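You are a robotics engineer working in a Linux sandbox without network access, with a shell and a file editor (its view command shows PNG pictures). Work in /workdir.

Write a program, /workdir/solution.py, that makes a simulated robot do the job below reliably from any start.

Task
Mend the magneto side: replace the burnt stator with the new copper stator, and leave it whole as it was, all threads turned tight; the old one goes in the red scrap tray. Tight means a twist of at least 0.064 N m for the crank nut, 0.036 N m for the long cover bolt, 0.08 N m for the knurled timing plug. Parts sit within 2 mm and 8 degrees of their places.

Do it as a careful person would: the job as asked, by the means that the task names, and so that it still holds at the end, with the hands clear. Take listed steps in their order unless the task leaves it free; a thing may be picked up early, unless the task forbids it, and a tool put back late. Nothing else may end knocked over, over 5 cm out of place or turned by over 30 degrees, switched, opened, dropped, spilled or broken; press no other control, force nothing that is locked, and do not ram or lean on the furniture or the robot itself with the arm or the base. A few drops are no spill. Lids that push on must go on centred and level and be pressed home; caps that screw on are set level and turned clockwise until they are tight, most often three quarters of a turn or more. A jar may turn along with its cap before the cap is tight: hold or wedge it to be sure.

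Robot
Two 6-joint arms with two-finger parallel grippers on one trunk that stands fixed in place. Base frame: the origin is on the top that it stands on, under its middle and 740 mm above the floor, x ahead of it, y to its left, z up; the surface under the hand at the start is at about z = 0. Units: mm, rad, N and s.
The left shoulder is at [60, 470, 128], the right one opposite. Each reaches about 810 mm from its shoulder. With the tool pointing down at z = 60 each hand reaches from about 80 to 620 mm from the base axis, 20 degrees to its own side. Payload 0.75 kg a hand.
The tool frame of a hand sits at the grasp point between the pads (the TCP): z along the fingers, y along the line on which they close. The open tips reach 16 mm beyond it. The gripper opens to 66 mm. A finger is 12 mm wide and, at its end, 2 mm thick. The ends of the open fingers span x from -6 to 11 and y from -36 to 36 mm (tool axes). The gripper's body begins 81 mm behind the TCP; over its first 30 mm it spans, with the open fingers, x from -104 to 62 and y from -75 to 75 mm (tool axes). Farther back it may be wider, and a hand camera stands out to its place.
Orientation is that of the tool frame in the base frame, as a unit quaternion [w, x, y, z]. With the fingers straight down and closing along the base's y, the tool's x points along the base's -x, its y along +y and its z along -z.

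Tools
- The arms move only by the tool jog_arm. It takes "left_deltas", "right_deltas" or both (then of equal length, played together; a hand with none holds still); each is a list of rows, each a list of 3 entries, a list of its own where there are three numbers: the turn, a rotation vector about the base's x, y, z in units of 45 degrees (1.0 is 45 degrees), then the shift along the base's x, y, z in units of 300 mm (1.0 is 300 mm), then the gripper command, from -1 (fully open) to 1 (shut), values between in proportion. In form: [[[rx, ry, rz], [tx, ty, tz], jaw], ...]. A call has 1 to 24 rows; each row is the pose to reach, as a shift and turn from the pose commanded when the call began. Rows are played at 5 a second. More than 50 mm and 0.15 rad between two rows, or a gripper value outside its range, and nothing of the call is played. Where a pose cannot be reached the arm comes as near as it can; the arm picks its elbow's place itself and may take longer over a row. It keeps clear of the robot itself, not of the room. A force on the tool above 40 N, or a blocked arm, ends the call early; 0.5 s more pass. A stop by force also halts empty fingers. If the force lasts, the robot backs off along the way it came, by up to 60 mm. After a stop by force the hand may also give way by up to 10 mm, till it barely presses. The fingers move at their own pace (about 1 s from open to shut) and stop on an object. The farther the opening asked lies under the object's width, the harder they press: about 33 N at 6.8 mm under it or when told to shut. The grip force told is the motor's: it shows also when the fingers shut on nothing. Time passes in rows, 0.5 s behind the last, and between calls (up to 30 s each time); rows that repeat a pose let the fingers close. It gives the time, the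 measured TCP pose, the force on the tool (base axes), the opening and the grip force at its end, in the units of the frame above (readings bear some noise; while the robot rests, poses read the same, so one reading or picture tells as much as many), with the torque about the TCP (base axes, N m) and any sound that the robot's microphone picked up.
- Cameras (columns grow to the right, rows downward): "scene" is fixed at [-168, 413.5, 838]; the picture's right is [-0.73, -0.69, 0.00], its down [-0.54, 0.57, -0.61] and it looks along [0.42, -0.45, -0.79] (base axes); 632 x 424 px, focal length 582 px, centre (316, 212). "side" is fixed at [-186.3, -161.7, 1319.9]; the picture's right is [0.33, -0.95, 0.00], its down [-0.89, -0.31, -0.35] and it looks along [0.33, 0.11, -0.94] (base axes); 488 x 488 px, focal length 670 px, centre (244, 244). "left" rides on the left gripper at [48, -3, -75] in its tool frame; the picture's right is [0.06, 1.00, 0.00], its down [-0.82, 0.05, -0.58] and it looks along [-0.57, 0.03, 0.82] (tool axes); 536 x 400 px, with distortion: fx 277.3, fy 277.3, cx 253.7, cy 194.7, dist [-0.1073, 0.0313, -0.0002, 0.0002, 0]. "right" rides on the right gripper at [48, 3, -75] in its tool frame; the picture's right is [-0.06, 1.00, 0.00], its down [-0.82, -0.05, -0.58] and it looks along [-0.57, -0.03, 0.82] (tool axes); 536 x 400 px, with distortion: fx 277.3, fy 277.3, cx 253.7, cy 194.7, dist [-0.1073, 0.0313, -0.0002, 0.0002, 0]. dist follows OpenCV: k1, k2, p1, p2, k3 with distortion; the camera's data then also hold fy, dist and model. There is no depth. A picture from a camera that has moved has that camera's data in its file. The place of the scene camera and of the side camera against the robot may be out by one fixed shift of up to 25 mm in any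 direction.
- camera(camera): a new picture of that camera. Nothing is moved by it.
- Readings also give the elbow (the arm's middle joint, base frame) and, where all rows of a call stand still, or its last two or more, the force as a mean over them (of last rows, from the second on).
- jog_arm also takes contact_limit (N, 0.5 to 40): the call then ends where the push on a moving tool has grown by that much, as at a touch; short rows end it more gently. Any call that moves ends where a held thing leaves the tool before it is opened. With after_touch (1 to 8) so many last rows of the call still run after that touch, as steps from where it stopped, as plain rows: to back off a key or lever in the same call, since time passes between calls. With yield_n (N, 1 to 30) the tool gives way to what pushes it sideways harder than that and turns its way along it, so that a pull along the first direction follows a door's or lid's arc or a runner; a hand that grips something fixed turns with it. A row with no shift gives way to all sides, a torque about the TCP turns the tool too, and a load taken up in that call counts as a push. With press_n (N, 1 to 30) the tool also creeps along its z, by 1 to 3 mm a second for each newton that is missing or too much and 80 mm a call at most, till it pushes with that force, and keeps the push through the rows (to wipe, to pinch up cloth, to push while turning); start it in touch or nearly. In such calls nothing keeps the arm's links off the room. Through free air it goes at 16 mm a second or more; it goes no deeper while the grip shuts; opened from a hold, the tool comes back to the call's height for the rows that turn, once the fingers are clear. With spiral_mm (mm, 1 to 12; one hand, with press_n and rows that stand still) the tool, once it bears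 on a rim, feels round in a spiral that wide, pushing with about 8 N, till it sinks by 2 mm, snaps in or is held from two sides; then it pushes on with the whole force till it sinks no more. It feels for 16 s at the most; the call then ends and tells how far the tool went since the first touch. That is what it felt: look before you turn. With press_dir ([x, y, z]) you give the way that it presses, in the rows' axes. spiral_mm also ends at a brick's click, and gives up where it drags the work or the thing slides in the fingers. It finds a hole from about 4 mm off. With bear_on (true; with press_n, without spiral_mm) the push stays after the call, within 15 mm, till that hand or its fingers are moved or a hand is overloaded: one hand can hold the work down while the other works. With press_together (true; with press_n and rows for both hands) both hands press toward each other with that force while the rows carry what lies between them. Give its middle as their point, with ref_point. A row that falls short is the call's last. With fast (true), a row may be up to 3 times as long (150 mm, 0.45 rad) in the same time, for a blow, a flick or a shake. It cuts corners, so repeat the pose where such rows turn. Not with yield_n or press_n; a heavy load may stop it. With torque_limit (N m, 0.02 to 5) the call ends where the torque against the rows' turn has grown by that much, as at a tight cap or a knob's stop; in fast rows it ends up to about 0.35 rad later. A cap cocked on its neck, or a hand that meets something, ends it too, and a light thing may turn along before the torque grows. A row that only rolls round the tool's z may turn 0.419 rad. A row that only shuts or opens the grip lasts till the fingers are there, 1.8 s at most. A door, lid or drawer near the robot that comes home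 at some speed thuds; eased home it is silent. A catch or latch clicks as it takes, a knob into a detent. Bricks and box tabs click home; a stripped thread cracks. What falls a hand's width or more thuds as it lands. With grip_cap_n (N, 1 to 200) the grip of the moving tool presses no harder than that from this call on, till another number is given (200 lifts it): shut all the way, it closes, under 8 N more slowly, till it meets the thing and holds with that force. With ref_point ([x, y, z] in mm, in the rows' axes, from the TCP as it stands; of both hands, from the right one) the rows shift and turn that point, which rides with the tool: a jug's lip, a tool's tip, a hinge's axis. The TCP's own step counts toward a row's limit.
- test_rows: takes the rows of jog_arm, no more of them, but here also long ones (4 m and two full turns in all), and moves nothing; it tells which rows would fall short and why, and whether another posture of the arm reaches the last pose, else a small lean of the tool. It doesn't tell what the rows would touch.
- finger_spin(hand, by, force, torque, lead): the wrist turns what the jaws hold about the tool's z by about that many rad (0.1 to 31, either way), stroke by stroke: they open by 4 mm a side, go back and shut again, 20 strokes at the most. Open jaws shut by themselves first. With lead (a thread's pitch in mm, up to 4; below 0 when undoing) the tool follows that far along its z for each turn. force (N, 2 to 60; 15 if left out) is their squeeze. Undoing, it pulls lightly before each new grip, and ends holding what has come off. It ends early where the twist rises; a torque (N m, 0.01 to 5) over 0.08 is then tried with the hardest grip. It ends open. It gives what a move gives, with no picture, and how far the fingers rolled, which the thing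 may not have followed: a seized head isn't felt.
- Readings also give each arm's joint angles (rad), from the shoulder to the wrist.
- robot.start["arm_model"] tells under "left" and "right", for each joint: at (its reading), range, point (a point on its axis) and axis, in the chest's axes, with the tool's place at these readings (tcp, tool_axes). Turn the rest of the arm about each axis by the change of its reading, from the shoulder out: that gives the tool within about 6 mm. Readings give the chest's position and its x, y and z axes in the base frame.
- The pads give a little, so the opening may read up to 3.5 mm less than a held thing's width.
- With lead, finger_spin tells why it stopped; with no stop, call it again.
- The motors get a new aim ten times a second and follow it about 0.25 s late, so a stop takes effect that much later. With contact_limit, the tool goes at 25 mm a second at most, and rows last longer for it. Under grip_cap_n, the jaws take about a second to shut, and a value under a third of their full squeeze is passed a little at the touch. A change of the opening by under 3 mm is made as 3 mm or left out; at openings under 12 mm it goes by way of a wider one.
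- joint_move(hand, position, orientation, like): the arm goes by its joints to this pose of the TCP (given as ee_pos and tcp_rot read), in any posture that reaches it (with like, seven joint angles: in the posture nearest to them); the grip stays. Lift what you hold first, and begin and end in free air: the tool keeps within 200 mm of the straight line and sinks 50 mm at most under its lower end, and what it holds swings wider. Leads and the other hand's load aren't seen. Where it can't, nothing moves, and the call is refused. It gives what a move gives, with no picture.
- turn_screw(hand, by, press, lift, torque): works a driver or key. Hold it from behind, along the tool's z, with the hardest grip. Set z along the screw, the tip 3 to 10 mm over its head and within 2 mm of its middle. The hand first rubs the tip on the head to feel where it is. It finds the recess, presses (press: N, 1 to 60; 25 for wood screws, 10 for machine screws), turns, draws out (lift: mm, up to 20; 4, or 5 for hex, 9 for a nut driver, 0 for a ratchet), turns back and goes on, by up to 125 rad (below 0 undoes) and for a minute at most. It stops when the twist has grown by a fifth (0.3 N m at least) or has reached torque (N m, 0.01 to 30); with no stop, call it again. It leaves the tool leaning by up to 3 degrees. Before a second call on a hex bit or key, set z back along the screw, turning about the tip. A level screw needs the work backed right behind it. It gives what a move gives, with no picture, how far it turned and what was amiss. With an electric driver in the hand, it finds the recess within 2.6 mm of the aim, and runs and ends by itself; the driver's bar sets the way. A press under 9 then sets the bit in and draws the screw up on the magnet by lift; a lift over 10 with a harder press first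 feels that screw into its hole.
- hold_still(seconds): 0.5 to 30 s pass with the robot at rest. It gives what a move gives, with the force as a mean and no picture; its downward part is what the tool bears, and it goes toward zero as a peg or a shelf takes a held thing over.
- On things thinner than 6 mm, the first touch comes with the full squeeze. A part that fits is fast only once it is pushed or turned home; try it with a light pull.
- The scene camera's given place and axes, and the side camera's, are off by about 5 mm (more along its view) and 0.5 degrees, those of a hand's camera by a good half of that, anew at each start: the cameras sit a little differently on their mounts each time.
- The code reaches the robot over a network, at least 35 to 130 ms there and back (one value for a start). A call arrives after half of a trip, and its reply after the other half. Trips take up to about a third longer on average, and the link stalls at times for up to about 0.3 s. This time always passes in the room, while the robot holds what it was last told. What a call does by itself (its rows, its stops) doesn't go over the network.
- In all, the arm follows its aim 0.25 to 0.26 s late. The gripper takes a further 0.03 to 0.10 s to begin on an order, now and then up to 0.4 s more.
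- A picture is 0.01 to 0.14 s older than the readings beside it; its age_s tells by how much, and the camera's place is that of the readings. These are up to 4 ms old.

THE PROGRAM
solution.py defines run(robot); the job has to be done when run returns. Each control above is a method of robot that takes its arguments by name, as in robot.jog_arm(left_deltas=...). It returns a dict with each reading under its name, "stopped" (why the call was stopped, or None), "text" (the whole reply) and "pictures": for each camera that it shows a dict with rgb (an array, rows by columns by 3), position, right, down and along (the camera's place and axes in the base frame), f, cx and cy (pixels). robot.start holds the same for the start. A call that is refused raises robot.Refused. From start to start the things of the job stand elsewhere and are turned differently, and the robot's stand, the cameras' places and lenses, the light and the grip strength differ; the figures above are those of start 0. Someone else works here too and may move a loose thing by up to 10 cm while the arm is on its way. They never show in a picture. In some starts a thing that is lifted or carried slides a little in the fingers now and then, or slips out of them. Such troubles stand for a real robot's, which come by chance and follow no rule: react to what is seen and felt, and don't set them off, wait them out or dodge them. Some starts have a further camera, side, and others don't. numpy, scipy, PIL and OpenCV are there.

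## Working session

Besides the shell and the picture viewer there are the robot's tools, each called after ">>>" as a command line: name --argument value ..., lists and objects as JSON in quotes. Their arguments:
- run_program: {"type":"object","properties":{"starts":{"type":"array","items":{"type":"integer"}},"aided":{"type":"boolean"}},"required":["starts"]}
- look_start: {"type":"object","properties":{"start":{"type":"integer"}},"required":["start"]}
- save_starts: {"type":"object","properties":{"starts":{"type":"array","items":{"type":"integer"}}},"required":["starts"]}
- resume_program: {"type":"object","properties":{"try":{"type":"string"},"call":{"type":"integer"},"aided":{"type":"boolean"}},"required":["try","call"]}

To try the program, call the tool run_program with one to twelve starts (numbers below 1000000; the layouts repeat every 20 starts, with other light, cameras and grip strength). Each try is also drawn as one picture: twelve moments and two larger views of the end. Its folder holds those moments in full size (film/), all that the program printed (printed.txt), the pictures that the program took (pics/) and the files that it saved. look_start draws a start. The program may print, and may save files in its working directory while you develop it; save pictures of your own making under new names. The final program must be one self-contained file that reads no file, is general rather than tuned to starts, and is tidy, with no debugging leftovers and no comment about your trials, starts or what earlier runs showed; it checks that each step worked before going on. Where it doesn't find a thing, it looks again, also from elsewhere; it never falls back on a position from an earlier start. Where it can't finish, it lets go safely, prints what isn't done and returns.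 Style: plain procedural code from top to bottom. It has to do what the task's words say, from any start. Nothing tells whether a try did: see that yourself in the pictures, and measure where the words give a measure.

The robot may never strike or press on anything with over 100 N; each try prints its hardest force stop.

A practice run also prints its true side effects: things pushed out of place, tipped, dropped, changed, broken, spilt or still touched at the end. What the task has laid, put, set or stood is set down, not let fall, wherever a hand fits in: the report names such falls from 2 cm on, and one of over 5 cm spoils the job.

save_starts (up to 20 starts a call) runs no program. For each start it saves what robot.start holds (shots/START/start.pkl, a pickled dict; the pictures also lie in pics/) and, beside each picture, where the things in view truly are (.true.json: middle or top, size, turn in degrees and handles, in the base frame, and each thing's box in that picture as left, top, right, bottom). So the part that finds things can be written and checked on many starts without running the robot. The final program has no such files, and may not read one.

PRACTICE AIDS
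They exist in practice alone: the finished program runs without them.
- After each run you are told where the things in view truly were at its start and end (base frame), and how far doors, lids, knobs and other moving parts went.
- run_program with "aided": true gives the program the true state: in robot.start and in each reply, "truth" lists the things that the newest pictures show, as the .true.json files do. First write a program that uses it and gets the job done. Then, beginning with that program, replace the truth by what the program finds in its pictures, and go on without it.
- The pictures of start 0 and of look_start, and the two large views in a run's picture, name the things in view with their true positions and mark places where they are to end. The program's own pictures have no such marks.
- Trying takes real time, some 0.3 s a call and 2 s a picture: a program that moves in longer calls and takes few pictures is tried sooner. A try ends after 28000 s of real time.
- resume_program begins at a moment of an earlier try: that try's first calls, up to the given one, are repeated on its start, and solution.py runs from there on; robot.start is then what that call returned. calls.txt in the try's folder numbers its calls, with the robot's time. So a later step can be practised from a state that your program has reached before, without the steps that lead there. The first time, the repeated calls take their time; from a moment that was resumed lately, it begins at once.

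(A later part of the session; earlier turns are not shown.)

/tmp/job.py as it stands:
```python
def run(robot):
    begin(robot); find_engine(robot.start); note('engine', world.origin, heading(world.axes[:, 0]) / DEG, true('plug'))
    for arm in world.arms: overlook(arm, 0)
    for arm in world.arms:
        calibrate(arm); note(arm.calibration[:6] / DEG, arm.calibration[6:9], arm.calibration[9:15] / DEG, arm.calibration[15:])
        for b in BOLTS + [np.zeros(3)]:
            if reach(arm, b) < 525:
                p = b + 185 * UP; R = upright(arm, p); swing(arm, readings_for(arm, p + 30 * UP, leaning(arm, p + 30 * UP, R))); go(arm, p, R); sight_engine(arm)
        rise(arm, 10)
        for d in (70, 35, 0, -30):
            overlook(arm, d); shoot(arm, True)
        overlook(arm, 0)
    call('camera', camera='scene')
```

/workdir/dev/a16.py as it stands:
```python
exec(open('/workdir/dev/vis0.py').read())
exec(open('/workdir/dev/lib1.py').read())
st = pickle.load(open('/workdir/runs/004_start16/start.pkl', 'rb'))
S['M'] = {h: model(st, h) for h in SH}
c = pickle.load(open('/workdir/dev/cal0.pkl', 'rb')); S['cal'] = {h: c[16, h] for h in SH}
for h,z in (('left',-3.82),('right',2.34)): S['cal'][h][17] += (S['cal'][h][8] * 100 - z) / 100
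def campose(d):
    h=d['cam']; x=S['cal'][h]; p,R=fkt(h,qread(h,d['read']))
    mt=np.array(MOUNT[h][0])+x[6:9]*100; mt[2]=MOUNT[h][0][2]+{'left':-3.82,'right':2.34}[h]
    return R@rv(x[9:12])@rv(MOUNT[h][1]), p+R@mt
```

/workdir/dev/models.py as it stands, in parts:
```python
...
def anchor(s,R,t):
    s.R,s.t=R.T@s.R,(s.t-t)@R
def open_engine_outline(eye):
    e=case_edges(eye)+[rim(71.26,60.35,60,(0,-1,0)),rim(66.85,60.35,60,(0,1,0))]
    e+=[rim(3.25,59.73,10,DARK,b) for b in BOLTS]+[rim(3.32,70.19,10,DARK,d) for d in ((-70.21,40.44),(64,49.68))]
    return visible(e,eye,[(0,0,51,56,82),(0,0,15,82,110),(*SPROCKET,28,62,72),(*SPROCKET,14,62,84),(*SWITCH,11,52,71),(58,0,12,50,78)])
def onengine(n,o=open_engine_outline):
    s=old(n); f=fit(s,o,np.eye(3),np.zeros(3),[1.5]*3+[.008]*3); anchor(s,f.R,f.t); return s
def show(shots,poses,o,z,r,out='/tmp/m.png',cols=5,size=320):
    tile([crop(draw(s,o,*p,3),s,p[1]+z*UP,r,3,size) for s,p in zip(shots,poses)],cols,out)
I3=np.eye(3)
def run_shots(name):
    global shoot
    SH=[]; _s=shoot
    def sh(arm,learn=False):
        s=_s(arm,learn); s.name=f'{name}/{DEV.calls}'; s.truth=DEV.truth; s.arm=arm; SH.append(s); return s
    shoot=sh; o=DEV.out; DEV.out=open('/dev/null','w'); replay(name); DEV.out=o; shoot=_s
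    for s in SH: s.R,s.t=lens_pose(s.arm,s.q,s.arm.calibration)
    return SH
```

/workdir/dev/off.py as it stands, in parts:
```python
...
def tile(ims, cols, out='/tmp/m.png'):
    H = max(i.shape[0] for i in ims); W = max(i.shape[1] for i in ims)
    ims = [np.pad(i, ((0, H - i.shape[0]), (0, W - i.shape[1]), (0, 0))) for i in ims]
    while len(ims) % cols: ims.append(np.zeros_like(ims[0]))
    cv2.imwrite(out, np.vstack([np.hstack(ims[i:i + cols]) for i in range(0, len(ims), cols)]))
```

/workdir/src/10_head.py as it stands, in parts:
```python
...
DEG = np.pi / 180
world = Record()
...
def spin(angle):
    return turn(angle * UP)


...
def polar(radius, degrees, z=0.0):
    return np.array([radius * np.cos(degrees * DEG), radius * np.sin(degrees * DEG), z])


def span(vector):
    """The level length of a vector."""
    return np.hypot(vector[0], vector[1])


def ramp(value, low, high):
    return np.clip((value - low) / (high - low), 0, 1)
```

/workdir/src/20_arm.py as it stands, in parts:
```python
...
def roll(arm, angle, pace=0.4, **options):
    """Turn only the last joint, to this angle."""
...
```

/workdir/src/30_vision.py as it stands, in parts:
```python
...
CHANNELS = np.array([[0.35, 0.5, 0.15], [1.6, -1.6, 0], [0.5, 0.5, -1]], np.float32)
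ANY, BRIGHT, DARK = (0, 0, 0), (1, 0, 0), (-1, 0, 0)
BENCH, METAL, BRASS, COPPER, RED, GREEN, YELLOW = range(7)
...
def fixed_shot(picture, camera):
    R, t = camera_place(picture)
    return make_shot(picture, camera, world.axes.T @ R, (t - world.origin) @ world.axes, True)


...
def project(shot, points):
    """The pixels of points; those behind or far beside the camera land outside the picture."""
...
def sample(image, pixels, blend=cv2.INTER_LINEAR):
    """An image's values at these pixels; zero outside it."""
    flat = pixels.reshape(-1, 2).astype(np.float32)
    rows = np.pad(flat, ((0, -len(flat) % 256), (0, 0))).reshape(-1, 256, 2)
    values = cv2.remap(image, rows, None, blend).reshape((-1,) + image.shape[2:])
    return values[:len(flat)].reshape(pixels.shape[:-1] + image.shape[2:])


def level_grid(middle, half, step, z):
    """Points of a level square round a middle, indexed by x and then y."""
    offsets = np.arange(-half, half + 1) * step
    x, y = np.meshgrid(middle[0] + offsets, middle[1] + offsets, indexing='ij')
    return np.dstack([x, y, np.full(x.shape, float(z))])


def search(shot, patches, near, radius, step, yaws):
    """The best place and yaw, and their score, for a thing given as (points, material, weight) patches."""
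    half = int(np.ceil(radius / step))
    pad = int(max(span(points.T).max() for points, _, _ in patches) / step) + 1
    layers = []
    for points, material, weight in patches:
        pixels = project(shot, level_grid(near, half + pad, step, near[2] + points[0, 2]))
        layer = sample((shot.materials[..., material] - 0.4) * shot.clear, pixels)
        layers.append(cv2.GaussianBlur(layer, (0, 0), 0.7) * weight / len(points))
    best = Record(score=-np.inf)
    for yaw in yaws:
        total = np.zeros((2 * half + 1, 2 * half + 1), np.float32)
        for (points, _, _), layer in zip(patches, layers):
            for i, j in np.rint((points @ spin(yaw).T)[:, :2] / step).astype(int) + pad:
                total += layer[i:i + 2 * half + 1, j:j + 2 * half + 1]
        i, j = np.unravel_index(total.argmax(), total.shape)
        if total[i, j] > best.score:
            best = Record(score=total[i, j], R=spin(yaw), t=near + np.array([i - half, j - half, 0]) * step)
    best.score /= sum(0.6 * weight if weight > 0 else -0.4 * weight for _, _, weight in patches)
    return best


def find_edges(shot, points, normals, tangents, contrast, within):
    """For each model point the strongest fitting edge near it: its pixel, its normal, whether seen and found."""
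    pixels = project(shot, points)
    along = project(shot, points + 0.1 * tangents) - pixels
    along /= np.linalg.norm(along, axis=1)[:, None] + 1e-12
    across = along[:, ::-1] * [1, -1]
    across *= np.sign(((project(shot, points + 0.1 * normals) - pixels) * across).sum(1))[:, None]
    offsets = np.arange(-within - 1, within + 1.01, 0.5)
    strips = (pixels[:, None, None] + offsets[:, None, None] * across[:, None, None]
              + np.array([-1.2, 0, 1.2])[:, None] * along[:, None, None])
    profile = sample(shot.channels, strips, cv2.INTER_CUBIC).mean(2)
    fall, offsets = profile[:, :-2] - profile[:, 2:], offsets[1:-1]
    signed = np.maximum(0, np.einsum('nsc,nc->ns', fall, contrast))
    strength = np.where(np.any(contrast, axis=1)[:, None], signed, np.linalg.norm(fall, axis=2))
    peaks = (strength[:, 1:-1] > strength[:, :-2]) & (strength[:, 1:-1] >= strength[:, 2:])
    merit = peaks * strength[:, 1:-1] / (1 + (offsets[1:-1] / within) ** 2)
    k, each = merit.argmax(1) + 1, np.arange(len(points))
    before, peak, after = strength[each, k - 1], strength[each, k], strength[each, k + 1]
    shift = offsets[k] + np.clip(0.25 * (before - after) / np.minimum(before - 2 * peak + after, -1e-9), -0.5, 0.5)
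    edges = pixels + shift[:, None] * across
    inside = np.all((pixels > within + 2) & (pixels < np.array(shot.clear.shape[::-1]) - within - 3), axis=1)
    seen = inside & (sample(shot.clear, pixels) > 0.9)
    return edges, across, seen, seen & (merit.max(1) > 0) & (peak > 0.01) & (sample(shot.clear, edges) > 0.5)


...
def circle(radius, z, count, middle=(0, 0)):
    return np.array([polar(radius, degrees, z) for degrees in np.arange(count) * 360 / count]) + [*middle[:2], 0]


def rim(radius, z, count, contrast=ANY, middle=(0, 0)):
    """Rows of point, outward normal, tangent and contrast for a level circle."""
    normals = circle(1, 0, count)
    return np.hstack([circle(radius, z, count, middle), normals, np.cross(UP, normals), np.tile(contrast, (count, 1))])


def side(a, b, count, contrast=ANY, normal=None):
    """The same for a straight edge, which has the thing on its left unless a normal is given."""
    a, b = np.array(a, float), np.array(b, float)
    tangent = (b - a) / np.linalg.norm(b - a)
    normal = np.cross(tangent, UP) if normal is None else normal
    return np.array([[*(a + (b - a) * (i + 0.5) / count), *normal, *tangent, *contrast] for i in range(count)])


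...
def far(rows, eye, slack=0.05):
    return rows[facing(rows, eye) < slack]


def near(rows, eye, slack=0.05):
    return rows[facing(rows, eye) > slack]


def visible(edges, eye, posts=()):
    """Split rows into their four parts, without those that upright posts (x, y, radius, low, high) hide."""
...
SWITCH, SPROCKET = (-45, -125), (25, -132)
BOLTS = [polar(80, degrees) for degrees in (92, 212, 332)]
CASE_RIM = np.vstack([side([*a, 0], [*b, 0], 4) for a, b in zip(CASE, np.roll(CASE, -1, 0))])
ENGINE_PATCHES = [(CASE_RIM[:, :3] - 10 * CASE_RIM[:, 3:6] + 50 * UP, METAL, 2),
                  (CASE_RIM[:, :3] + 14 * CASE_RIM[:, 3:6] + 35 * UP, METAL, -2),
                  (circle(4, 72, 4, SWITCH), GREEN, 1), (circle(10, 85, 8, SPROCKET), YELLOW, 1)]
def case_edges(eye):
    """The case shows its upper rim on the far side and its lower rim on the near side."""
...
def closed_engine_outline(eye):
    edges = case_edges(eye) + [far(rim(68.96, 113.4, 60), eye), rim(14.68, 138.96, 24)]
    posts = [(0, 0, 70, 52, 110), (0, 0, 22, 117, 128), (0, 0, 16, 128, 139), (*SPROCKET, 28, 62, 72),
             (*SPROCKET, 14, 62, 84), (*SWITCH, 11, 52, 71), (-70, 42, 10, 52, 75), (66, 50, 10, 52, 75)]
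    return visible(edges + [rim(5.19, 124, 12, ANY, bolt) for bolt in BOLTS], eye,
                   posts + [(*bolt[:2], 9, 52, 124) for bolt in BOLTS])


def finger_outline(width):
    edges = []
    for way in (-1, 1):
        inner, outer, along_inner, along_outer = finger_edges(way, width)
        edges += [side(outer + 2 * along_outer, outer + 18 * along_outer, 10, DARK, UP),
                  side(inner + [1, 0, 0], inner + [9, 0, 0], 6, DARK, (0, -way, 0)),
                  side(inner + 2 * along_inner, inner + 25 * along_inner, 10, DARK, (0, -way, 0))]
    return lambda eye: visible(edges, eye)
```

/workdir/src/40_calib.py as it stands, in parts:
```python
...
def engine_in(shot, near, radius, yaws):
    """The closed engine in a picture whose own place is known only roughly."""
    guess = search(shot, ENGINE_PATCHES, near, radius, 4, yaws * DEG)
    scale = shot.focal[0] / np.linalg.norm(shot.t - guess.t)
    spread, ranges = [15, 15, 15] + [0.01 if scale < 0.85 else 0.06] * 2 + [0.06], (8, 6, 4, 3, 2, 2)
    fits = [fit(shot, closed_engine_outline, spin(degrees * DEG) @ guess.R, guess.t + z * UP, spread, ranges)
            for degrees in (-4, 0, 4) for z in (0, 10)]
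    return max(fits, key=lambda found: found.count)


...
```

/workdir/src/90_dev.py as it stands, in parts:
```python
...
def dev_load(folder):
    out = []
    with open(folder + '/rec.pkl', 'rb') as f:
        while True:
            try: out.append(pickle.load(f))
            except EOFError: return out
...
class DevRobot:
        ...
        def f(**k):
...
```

```bash
cd /workdir; python - <<'E'
s=open('src/30_vision.py').read()
a=s.index("def search(shot"); b=s.index("def find_edges")
s=s[:a]+'''def search(shot, patches, near, radius, step, yaws, count=1):
    """The likeliest places and yaws, with their scores, of a thing given as (points, material, weight) patches."""
    half = int(np.ceil(radius / step))
    size, pad = 2 * half + 1, int(max(span(points.T).max() for points, _, _ in patches) / step) + 1
    scores = np.zeros((len(yaws), size, size), np.float32)
    for points, material, weight in patches:
        pixels = project(shot, level_grid(near, half + pad, step, near[2] + points[0, 2]))
        layer = sample((shot.materials[..., material] - 0.4) * shot.clear, pixels)
        layer = cv2.GaussianBlur(layer, (0, 0), 0.7) * weight / len(points)
        for total, yaw in zip(scores, yaws):
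            for i, j in np.rint((points @ spin(yaw).T)[:, :2] / step).astype(int) + pad:
                total += layer[i:i + size, j:j + size]
    best, guesses = scores.max(0) / sum(max(0.6 * weight, -0.4 * weight) for _, _, weight in patches), []
    for _ in range(count):
        i, j = np.unravel_index(best.argmax(), best.shape)
        guesses.append(Record(score=best[i, j], R=spin(yaws[scores[:, i, j].argmax()]),
                              t=near + np.array([i - half, j - half, 0]) * step))
        cv2.circle(best, (int(j), int(i)), pad // 2, -1, -1)
    return guesses


'''+s[b:]
s=s.replace('''def finger_outline(width):''','''def open_engine_outline(eye):
    edges = case_edges(eye) + [rim(71.26, 60.35, 60, (0, -1, 0)), rim(66.85, 60.35, 60, (0, 1, 0))]
    edges += [rim(3.25, 59.73, 10, DARK, bolt) for bolt in BOLTS] + [rim(3.32, 70.19, 10, DARK, at) for at in DOWELS]
    return visible(edges, eye, CASE_POSTS + [(0, 0, 51, 56, 82), (0, 0, 15, 82, 110), (58, 0, 12, 50, 78)])


def cover_outline(eye):
    return visible([far(rim(68.96, 53.4, 60), eye), rim(14.68, 78.96, 24)], eye)


def flywheel_outline(eye):
    edges = [rim(49.76, 24.72, 60, (0, 0, 1)), rim(24.02, 27.54, 30, (-0.3, 0, -1))]
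    edges += [rim(2.37, 27.96, 6, BRIGHT, polar(20.06, degrees)) for degrees in range(0, 360, 60)]
    for way in (-1, 1):
        edges += [rim(3.66, 24.72, 12, (-0.5, 0, -1), (way * 33.12, 0)),
                  side([way * 2.13, -31, 24.72], [way * 2.13, -46, 24.72], 12, (0.3, 0, -1), (way, 0, 0))]
    return visible(edges, eye, [(0, 0, 15, 28, 38), (0, 0, 6, 38, 54)])


def stator_outline(eye):
    edges = [rim(16.45, 11.12, 24), rim(21.89, 11.12, 30)]
    edges += [rim(4.68, 12.1, 10, ANY, polar(26.11, degrees)) for degrees in (60, 180, 300)]
    for degrees in range(30, 360, 60):
        R = spin(degrees * DEG)
        for way, radius in ((1, 39.28), (-1, 35.99)):
            edges += [side(R @ [radius, -way * 9, 12.74], R @ [radius, way * 9, 12.74], 7, BRIGHT),
                      side(R @ [25, way * 7.42, 7.83], R @ [34, way * 7.42, 7.83], 4, ANY, R @ [0, way, 0])]
    return visible(edges, eye)


def nut_outline(eye):
    corners = circle(9.94, 11.1, 6)
    edges = [side(a, b, 5) for a, b in zip(corners, np.roll(corners, -1, 0))]
    return visible(edges + [rim(5.32, 11.1, 20, DARK), near(rim(10.65, 0.8, 30), eye)], eye)


def washer_outline(eye):
    metal, hole = (0.1, 1, -0.6), (-0.1, -1, 0.6)
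    edges = [far(rim(12.4, 2.4, 36, metal), eye), near(rim(12.4, 0.3, 36, metal), eye),
             far(rim(5.4, 0.3, 20, hole), eye), near(rim(5.4, 2.4, 20, hole), eye)]
    return visible(edges, eye)


def finger_outline(width):''')
s=s.replace('''    posts = [(0, 0, 70, 52, 110), (0, 0, 22, 117, 128), (0, 0, 16, 128, 139), (*SPROCKET, 28, 62, 72),
             (*SPROCKET, 14, 62, 84), (*SWITCH, 11, 52, 71), (-70, 42, 10, 52, 75), (66, 50, 10, 52, 75)]
    return visible(edges + [rim(5.19, 124, 12, ANY, bolt) for bolt in BOLTS], eye,
                   posts + [(*bolt[:2], 9, 52, 124) for bolt in BOLTS])
''','''    posts = [(0, 0, 70, 52, 110), (0, 0, 22, 117, 128), (0, 0, 16, 128, 139)]
    posts += [(*at, 10, 52, 75) for at in DOWELS] + [(*bolt[:2], 9, 52, 124) for bolt in BOLTS]
    return visible(edges + [rim(5.19, 124, 12, ANY, bolt) for bolt in BOLTS], eye, CASE_POSTS + posts)
''')
s=s.replace('''BOLTS = [polar''','''DOWELS = [(-70.21, 40.44), (64.0, 49.68)]
CASE_POSTS = [(*SPROCKET, 28, 62, 72), (*SPROCKET, 14, 62, 84), (*SWITCH, 11, 52, 71)]
BOLTS = [polar''')
open('src/30_vision.py','w').write(s)
s=open('src/40_calib.py').read()
s=s.replace("guess = search(shot, ENGINE_PATCHES, near, radius, 4, yaws * DEG)","guess = search(shot, ENGINE_PATCHES, near, radius, 4, yaws * DEG)[0]")
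open('src/40_calib.py','w').write(s)
E
sed -i '/^def open_engine_outline/,/^def onengine/{/^def onengine/!d}' dev/models.py
cat > /tmp/w/t6.py <<'E'
exec(open('/workdir/dev/models.py').read())
ims=[]
for r in ('033_start1','033_start5','033_start12'):
    shots=run_shots(r); rec=dev_load('/workdir/runs/'+r)
    s=fixed_shot(rec[-1][2]['pictures']['scene'],'scene'); f=engine_in(s,np.zeros(3),40,np.arange(-6,7,3)); print(f.share,f.t); anchor(s,f.R,f.t); shots.append(s)
    g=level_grid(np.zeros(2),150,5,0); best=0; col=np.zeros((301,301,3)); W=0; num=0; den=0
    for s in shots:
        px=project(s,g); steep=ramp(s.t[2]/np.linalg.norm(g-s.t,axis=2),.4,.6)
        c=sample(s.clear,px)*steep; b=sample(s.materials[...,BENCH],px)*c; best=np.maximum(best,b); num=num+b; den=den+c
        col+=sample(s.channels,px)@np.linalg.inv(CHANNELS.T)*(c**4)[...,None]; W=W+c**4
    col=(col/(W[...,None]+1e-6)*255).clip(0,255).astype(np.uint8)[:,:,::-1]
    for im in (col,cv2.cvtColor((best*255).astype(np.uint8),8),cv2.cvtColor((num/(den+.01)*255).astype(np.uint8),8)): ims.append(cv2.resize(im[60:260][::-1,::-1],None,fx=1.75,fy=1.75))
tile(ims,3)
E
python /tmp/w/t6.py
```

```text
0.9166666666666666 [-0.02  0.17 19.47]
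0.9163636363636364 [-0.07  0.03  5.53]
0.922509225092251 [-0.07 -0.01 24.08]
```

View /tmp/m.png

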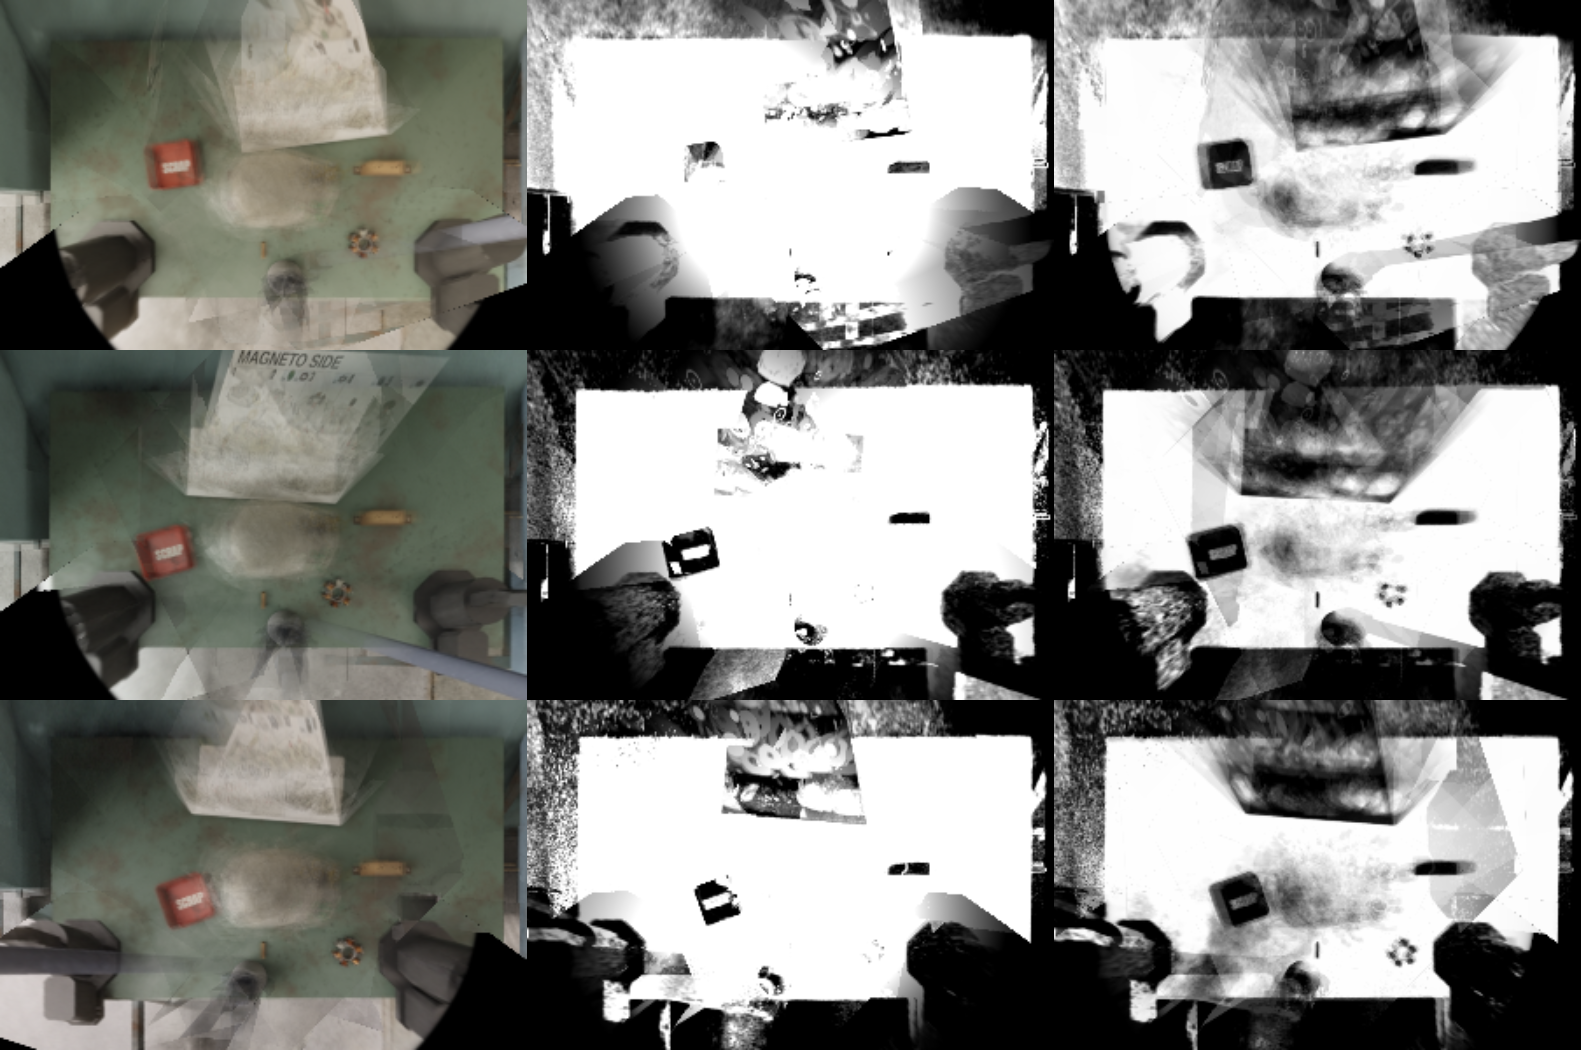

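```bash
cd /workdir; cat > /tmp/w/t7.py <<'E'
exec(open('/workdir/dev/models.py').read())
ims=[]
for r in ('033_start1','033_start5','033_start12'):
    shots=run_shots(r)
    g=level_grid(np.zeros(2),150,5,0); col=0; W=0; num=0
    for s in shots:
        rgb=(s.channels@np.linalg.inv(CHANNELS.T)*255).astype(np.float32); L=np.log(np.maximum(cv2.GaussianBlur(rgb,(0,0),1),0)+8); t=np.median(world.tints[s.arm.name],0)
        F=np.dstack([L[...,0]-L[...,1]-t[0],L[...,2]-L[...,1]-t[1],L[...,1]]).astype(np.float32)
        pure=(np.abs(F[...,0])<.05)&(np.abs(F[...,1])<.04)&(s.clear>0); F[...,2]-=np.median(F[...,2][pure])
        px=project(s,g); w=sample(s.clear,px)*(s.t[2]/np.linalg.norm(g-s.t,axis=2))**10
        col=col+sample(F,px)*w[...,None]; W=W+w
    col/=W[...,None]+1e-6
    for im in (col[...,0]*600+100,col[...,1]*600+100,col[...,2]*120+128): ims.append(cv2.resize(cv2.applyColorMap(im.clip(0,255).astype(np.uint8),cv2.COLORMAP_JET)[60:260][::-1,::-1],None,fx=1.75,fy=1.75))
tile(ims,3)
E
python /tmp/w/t7.py
```

```text
(no output)
```

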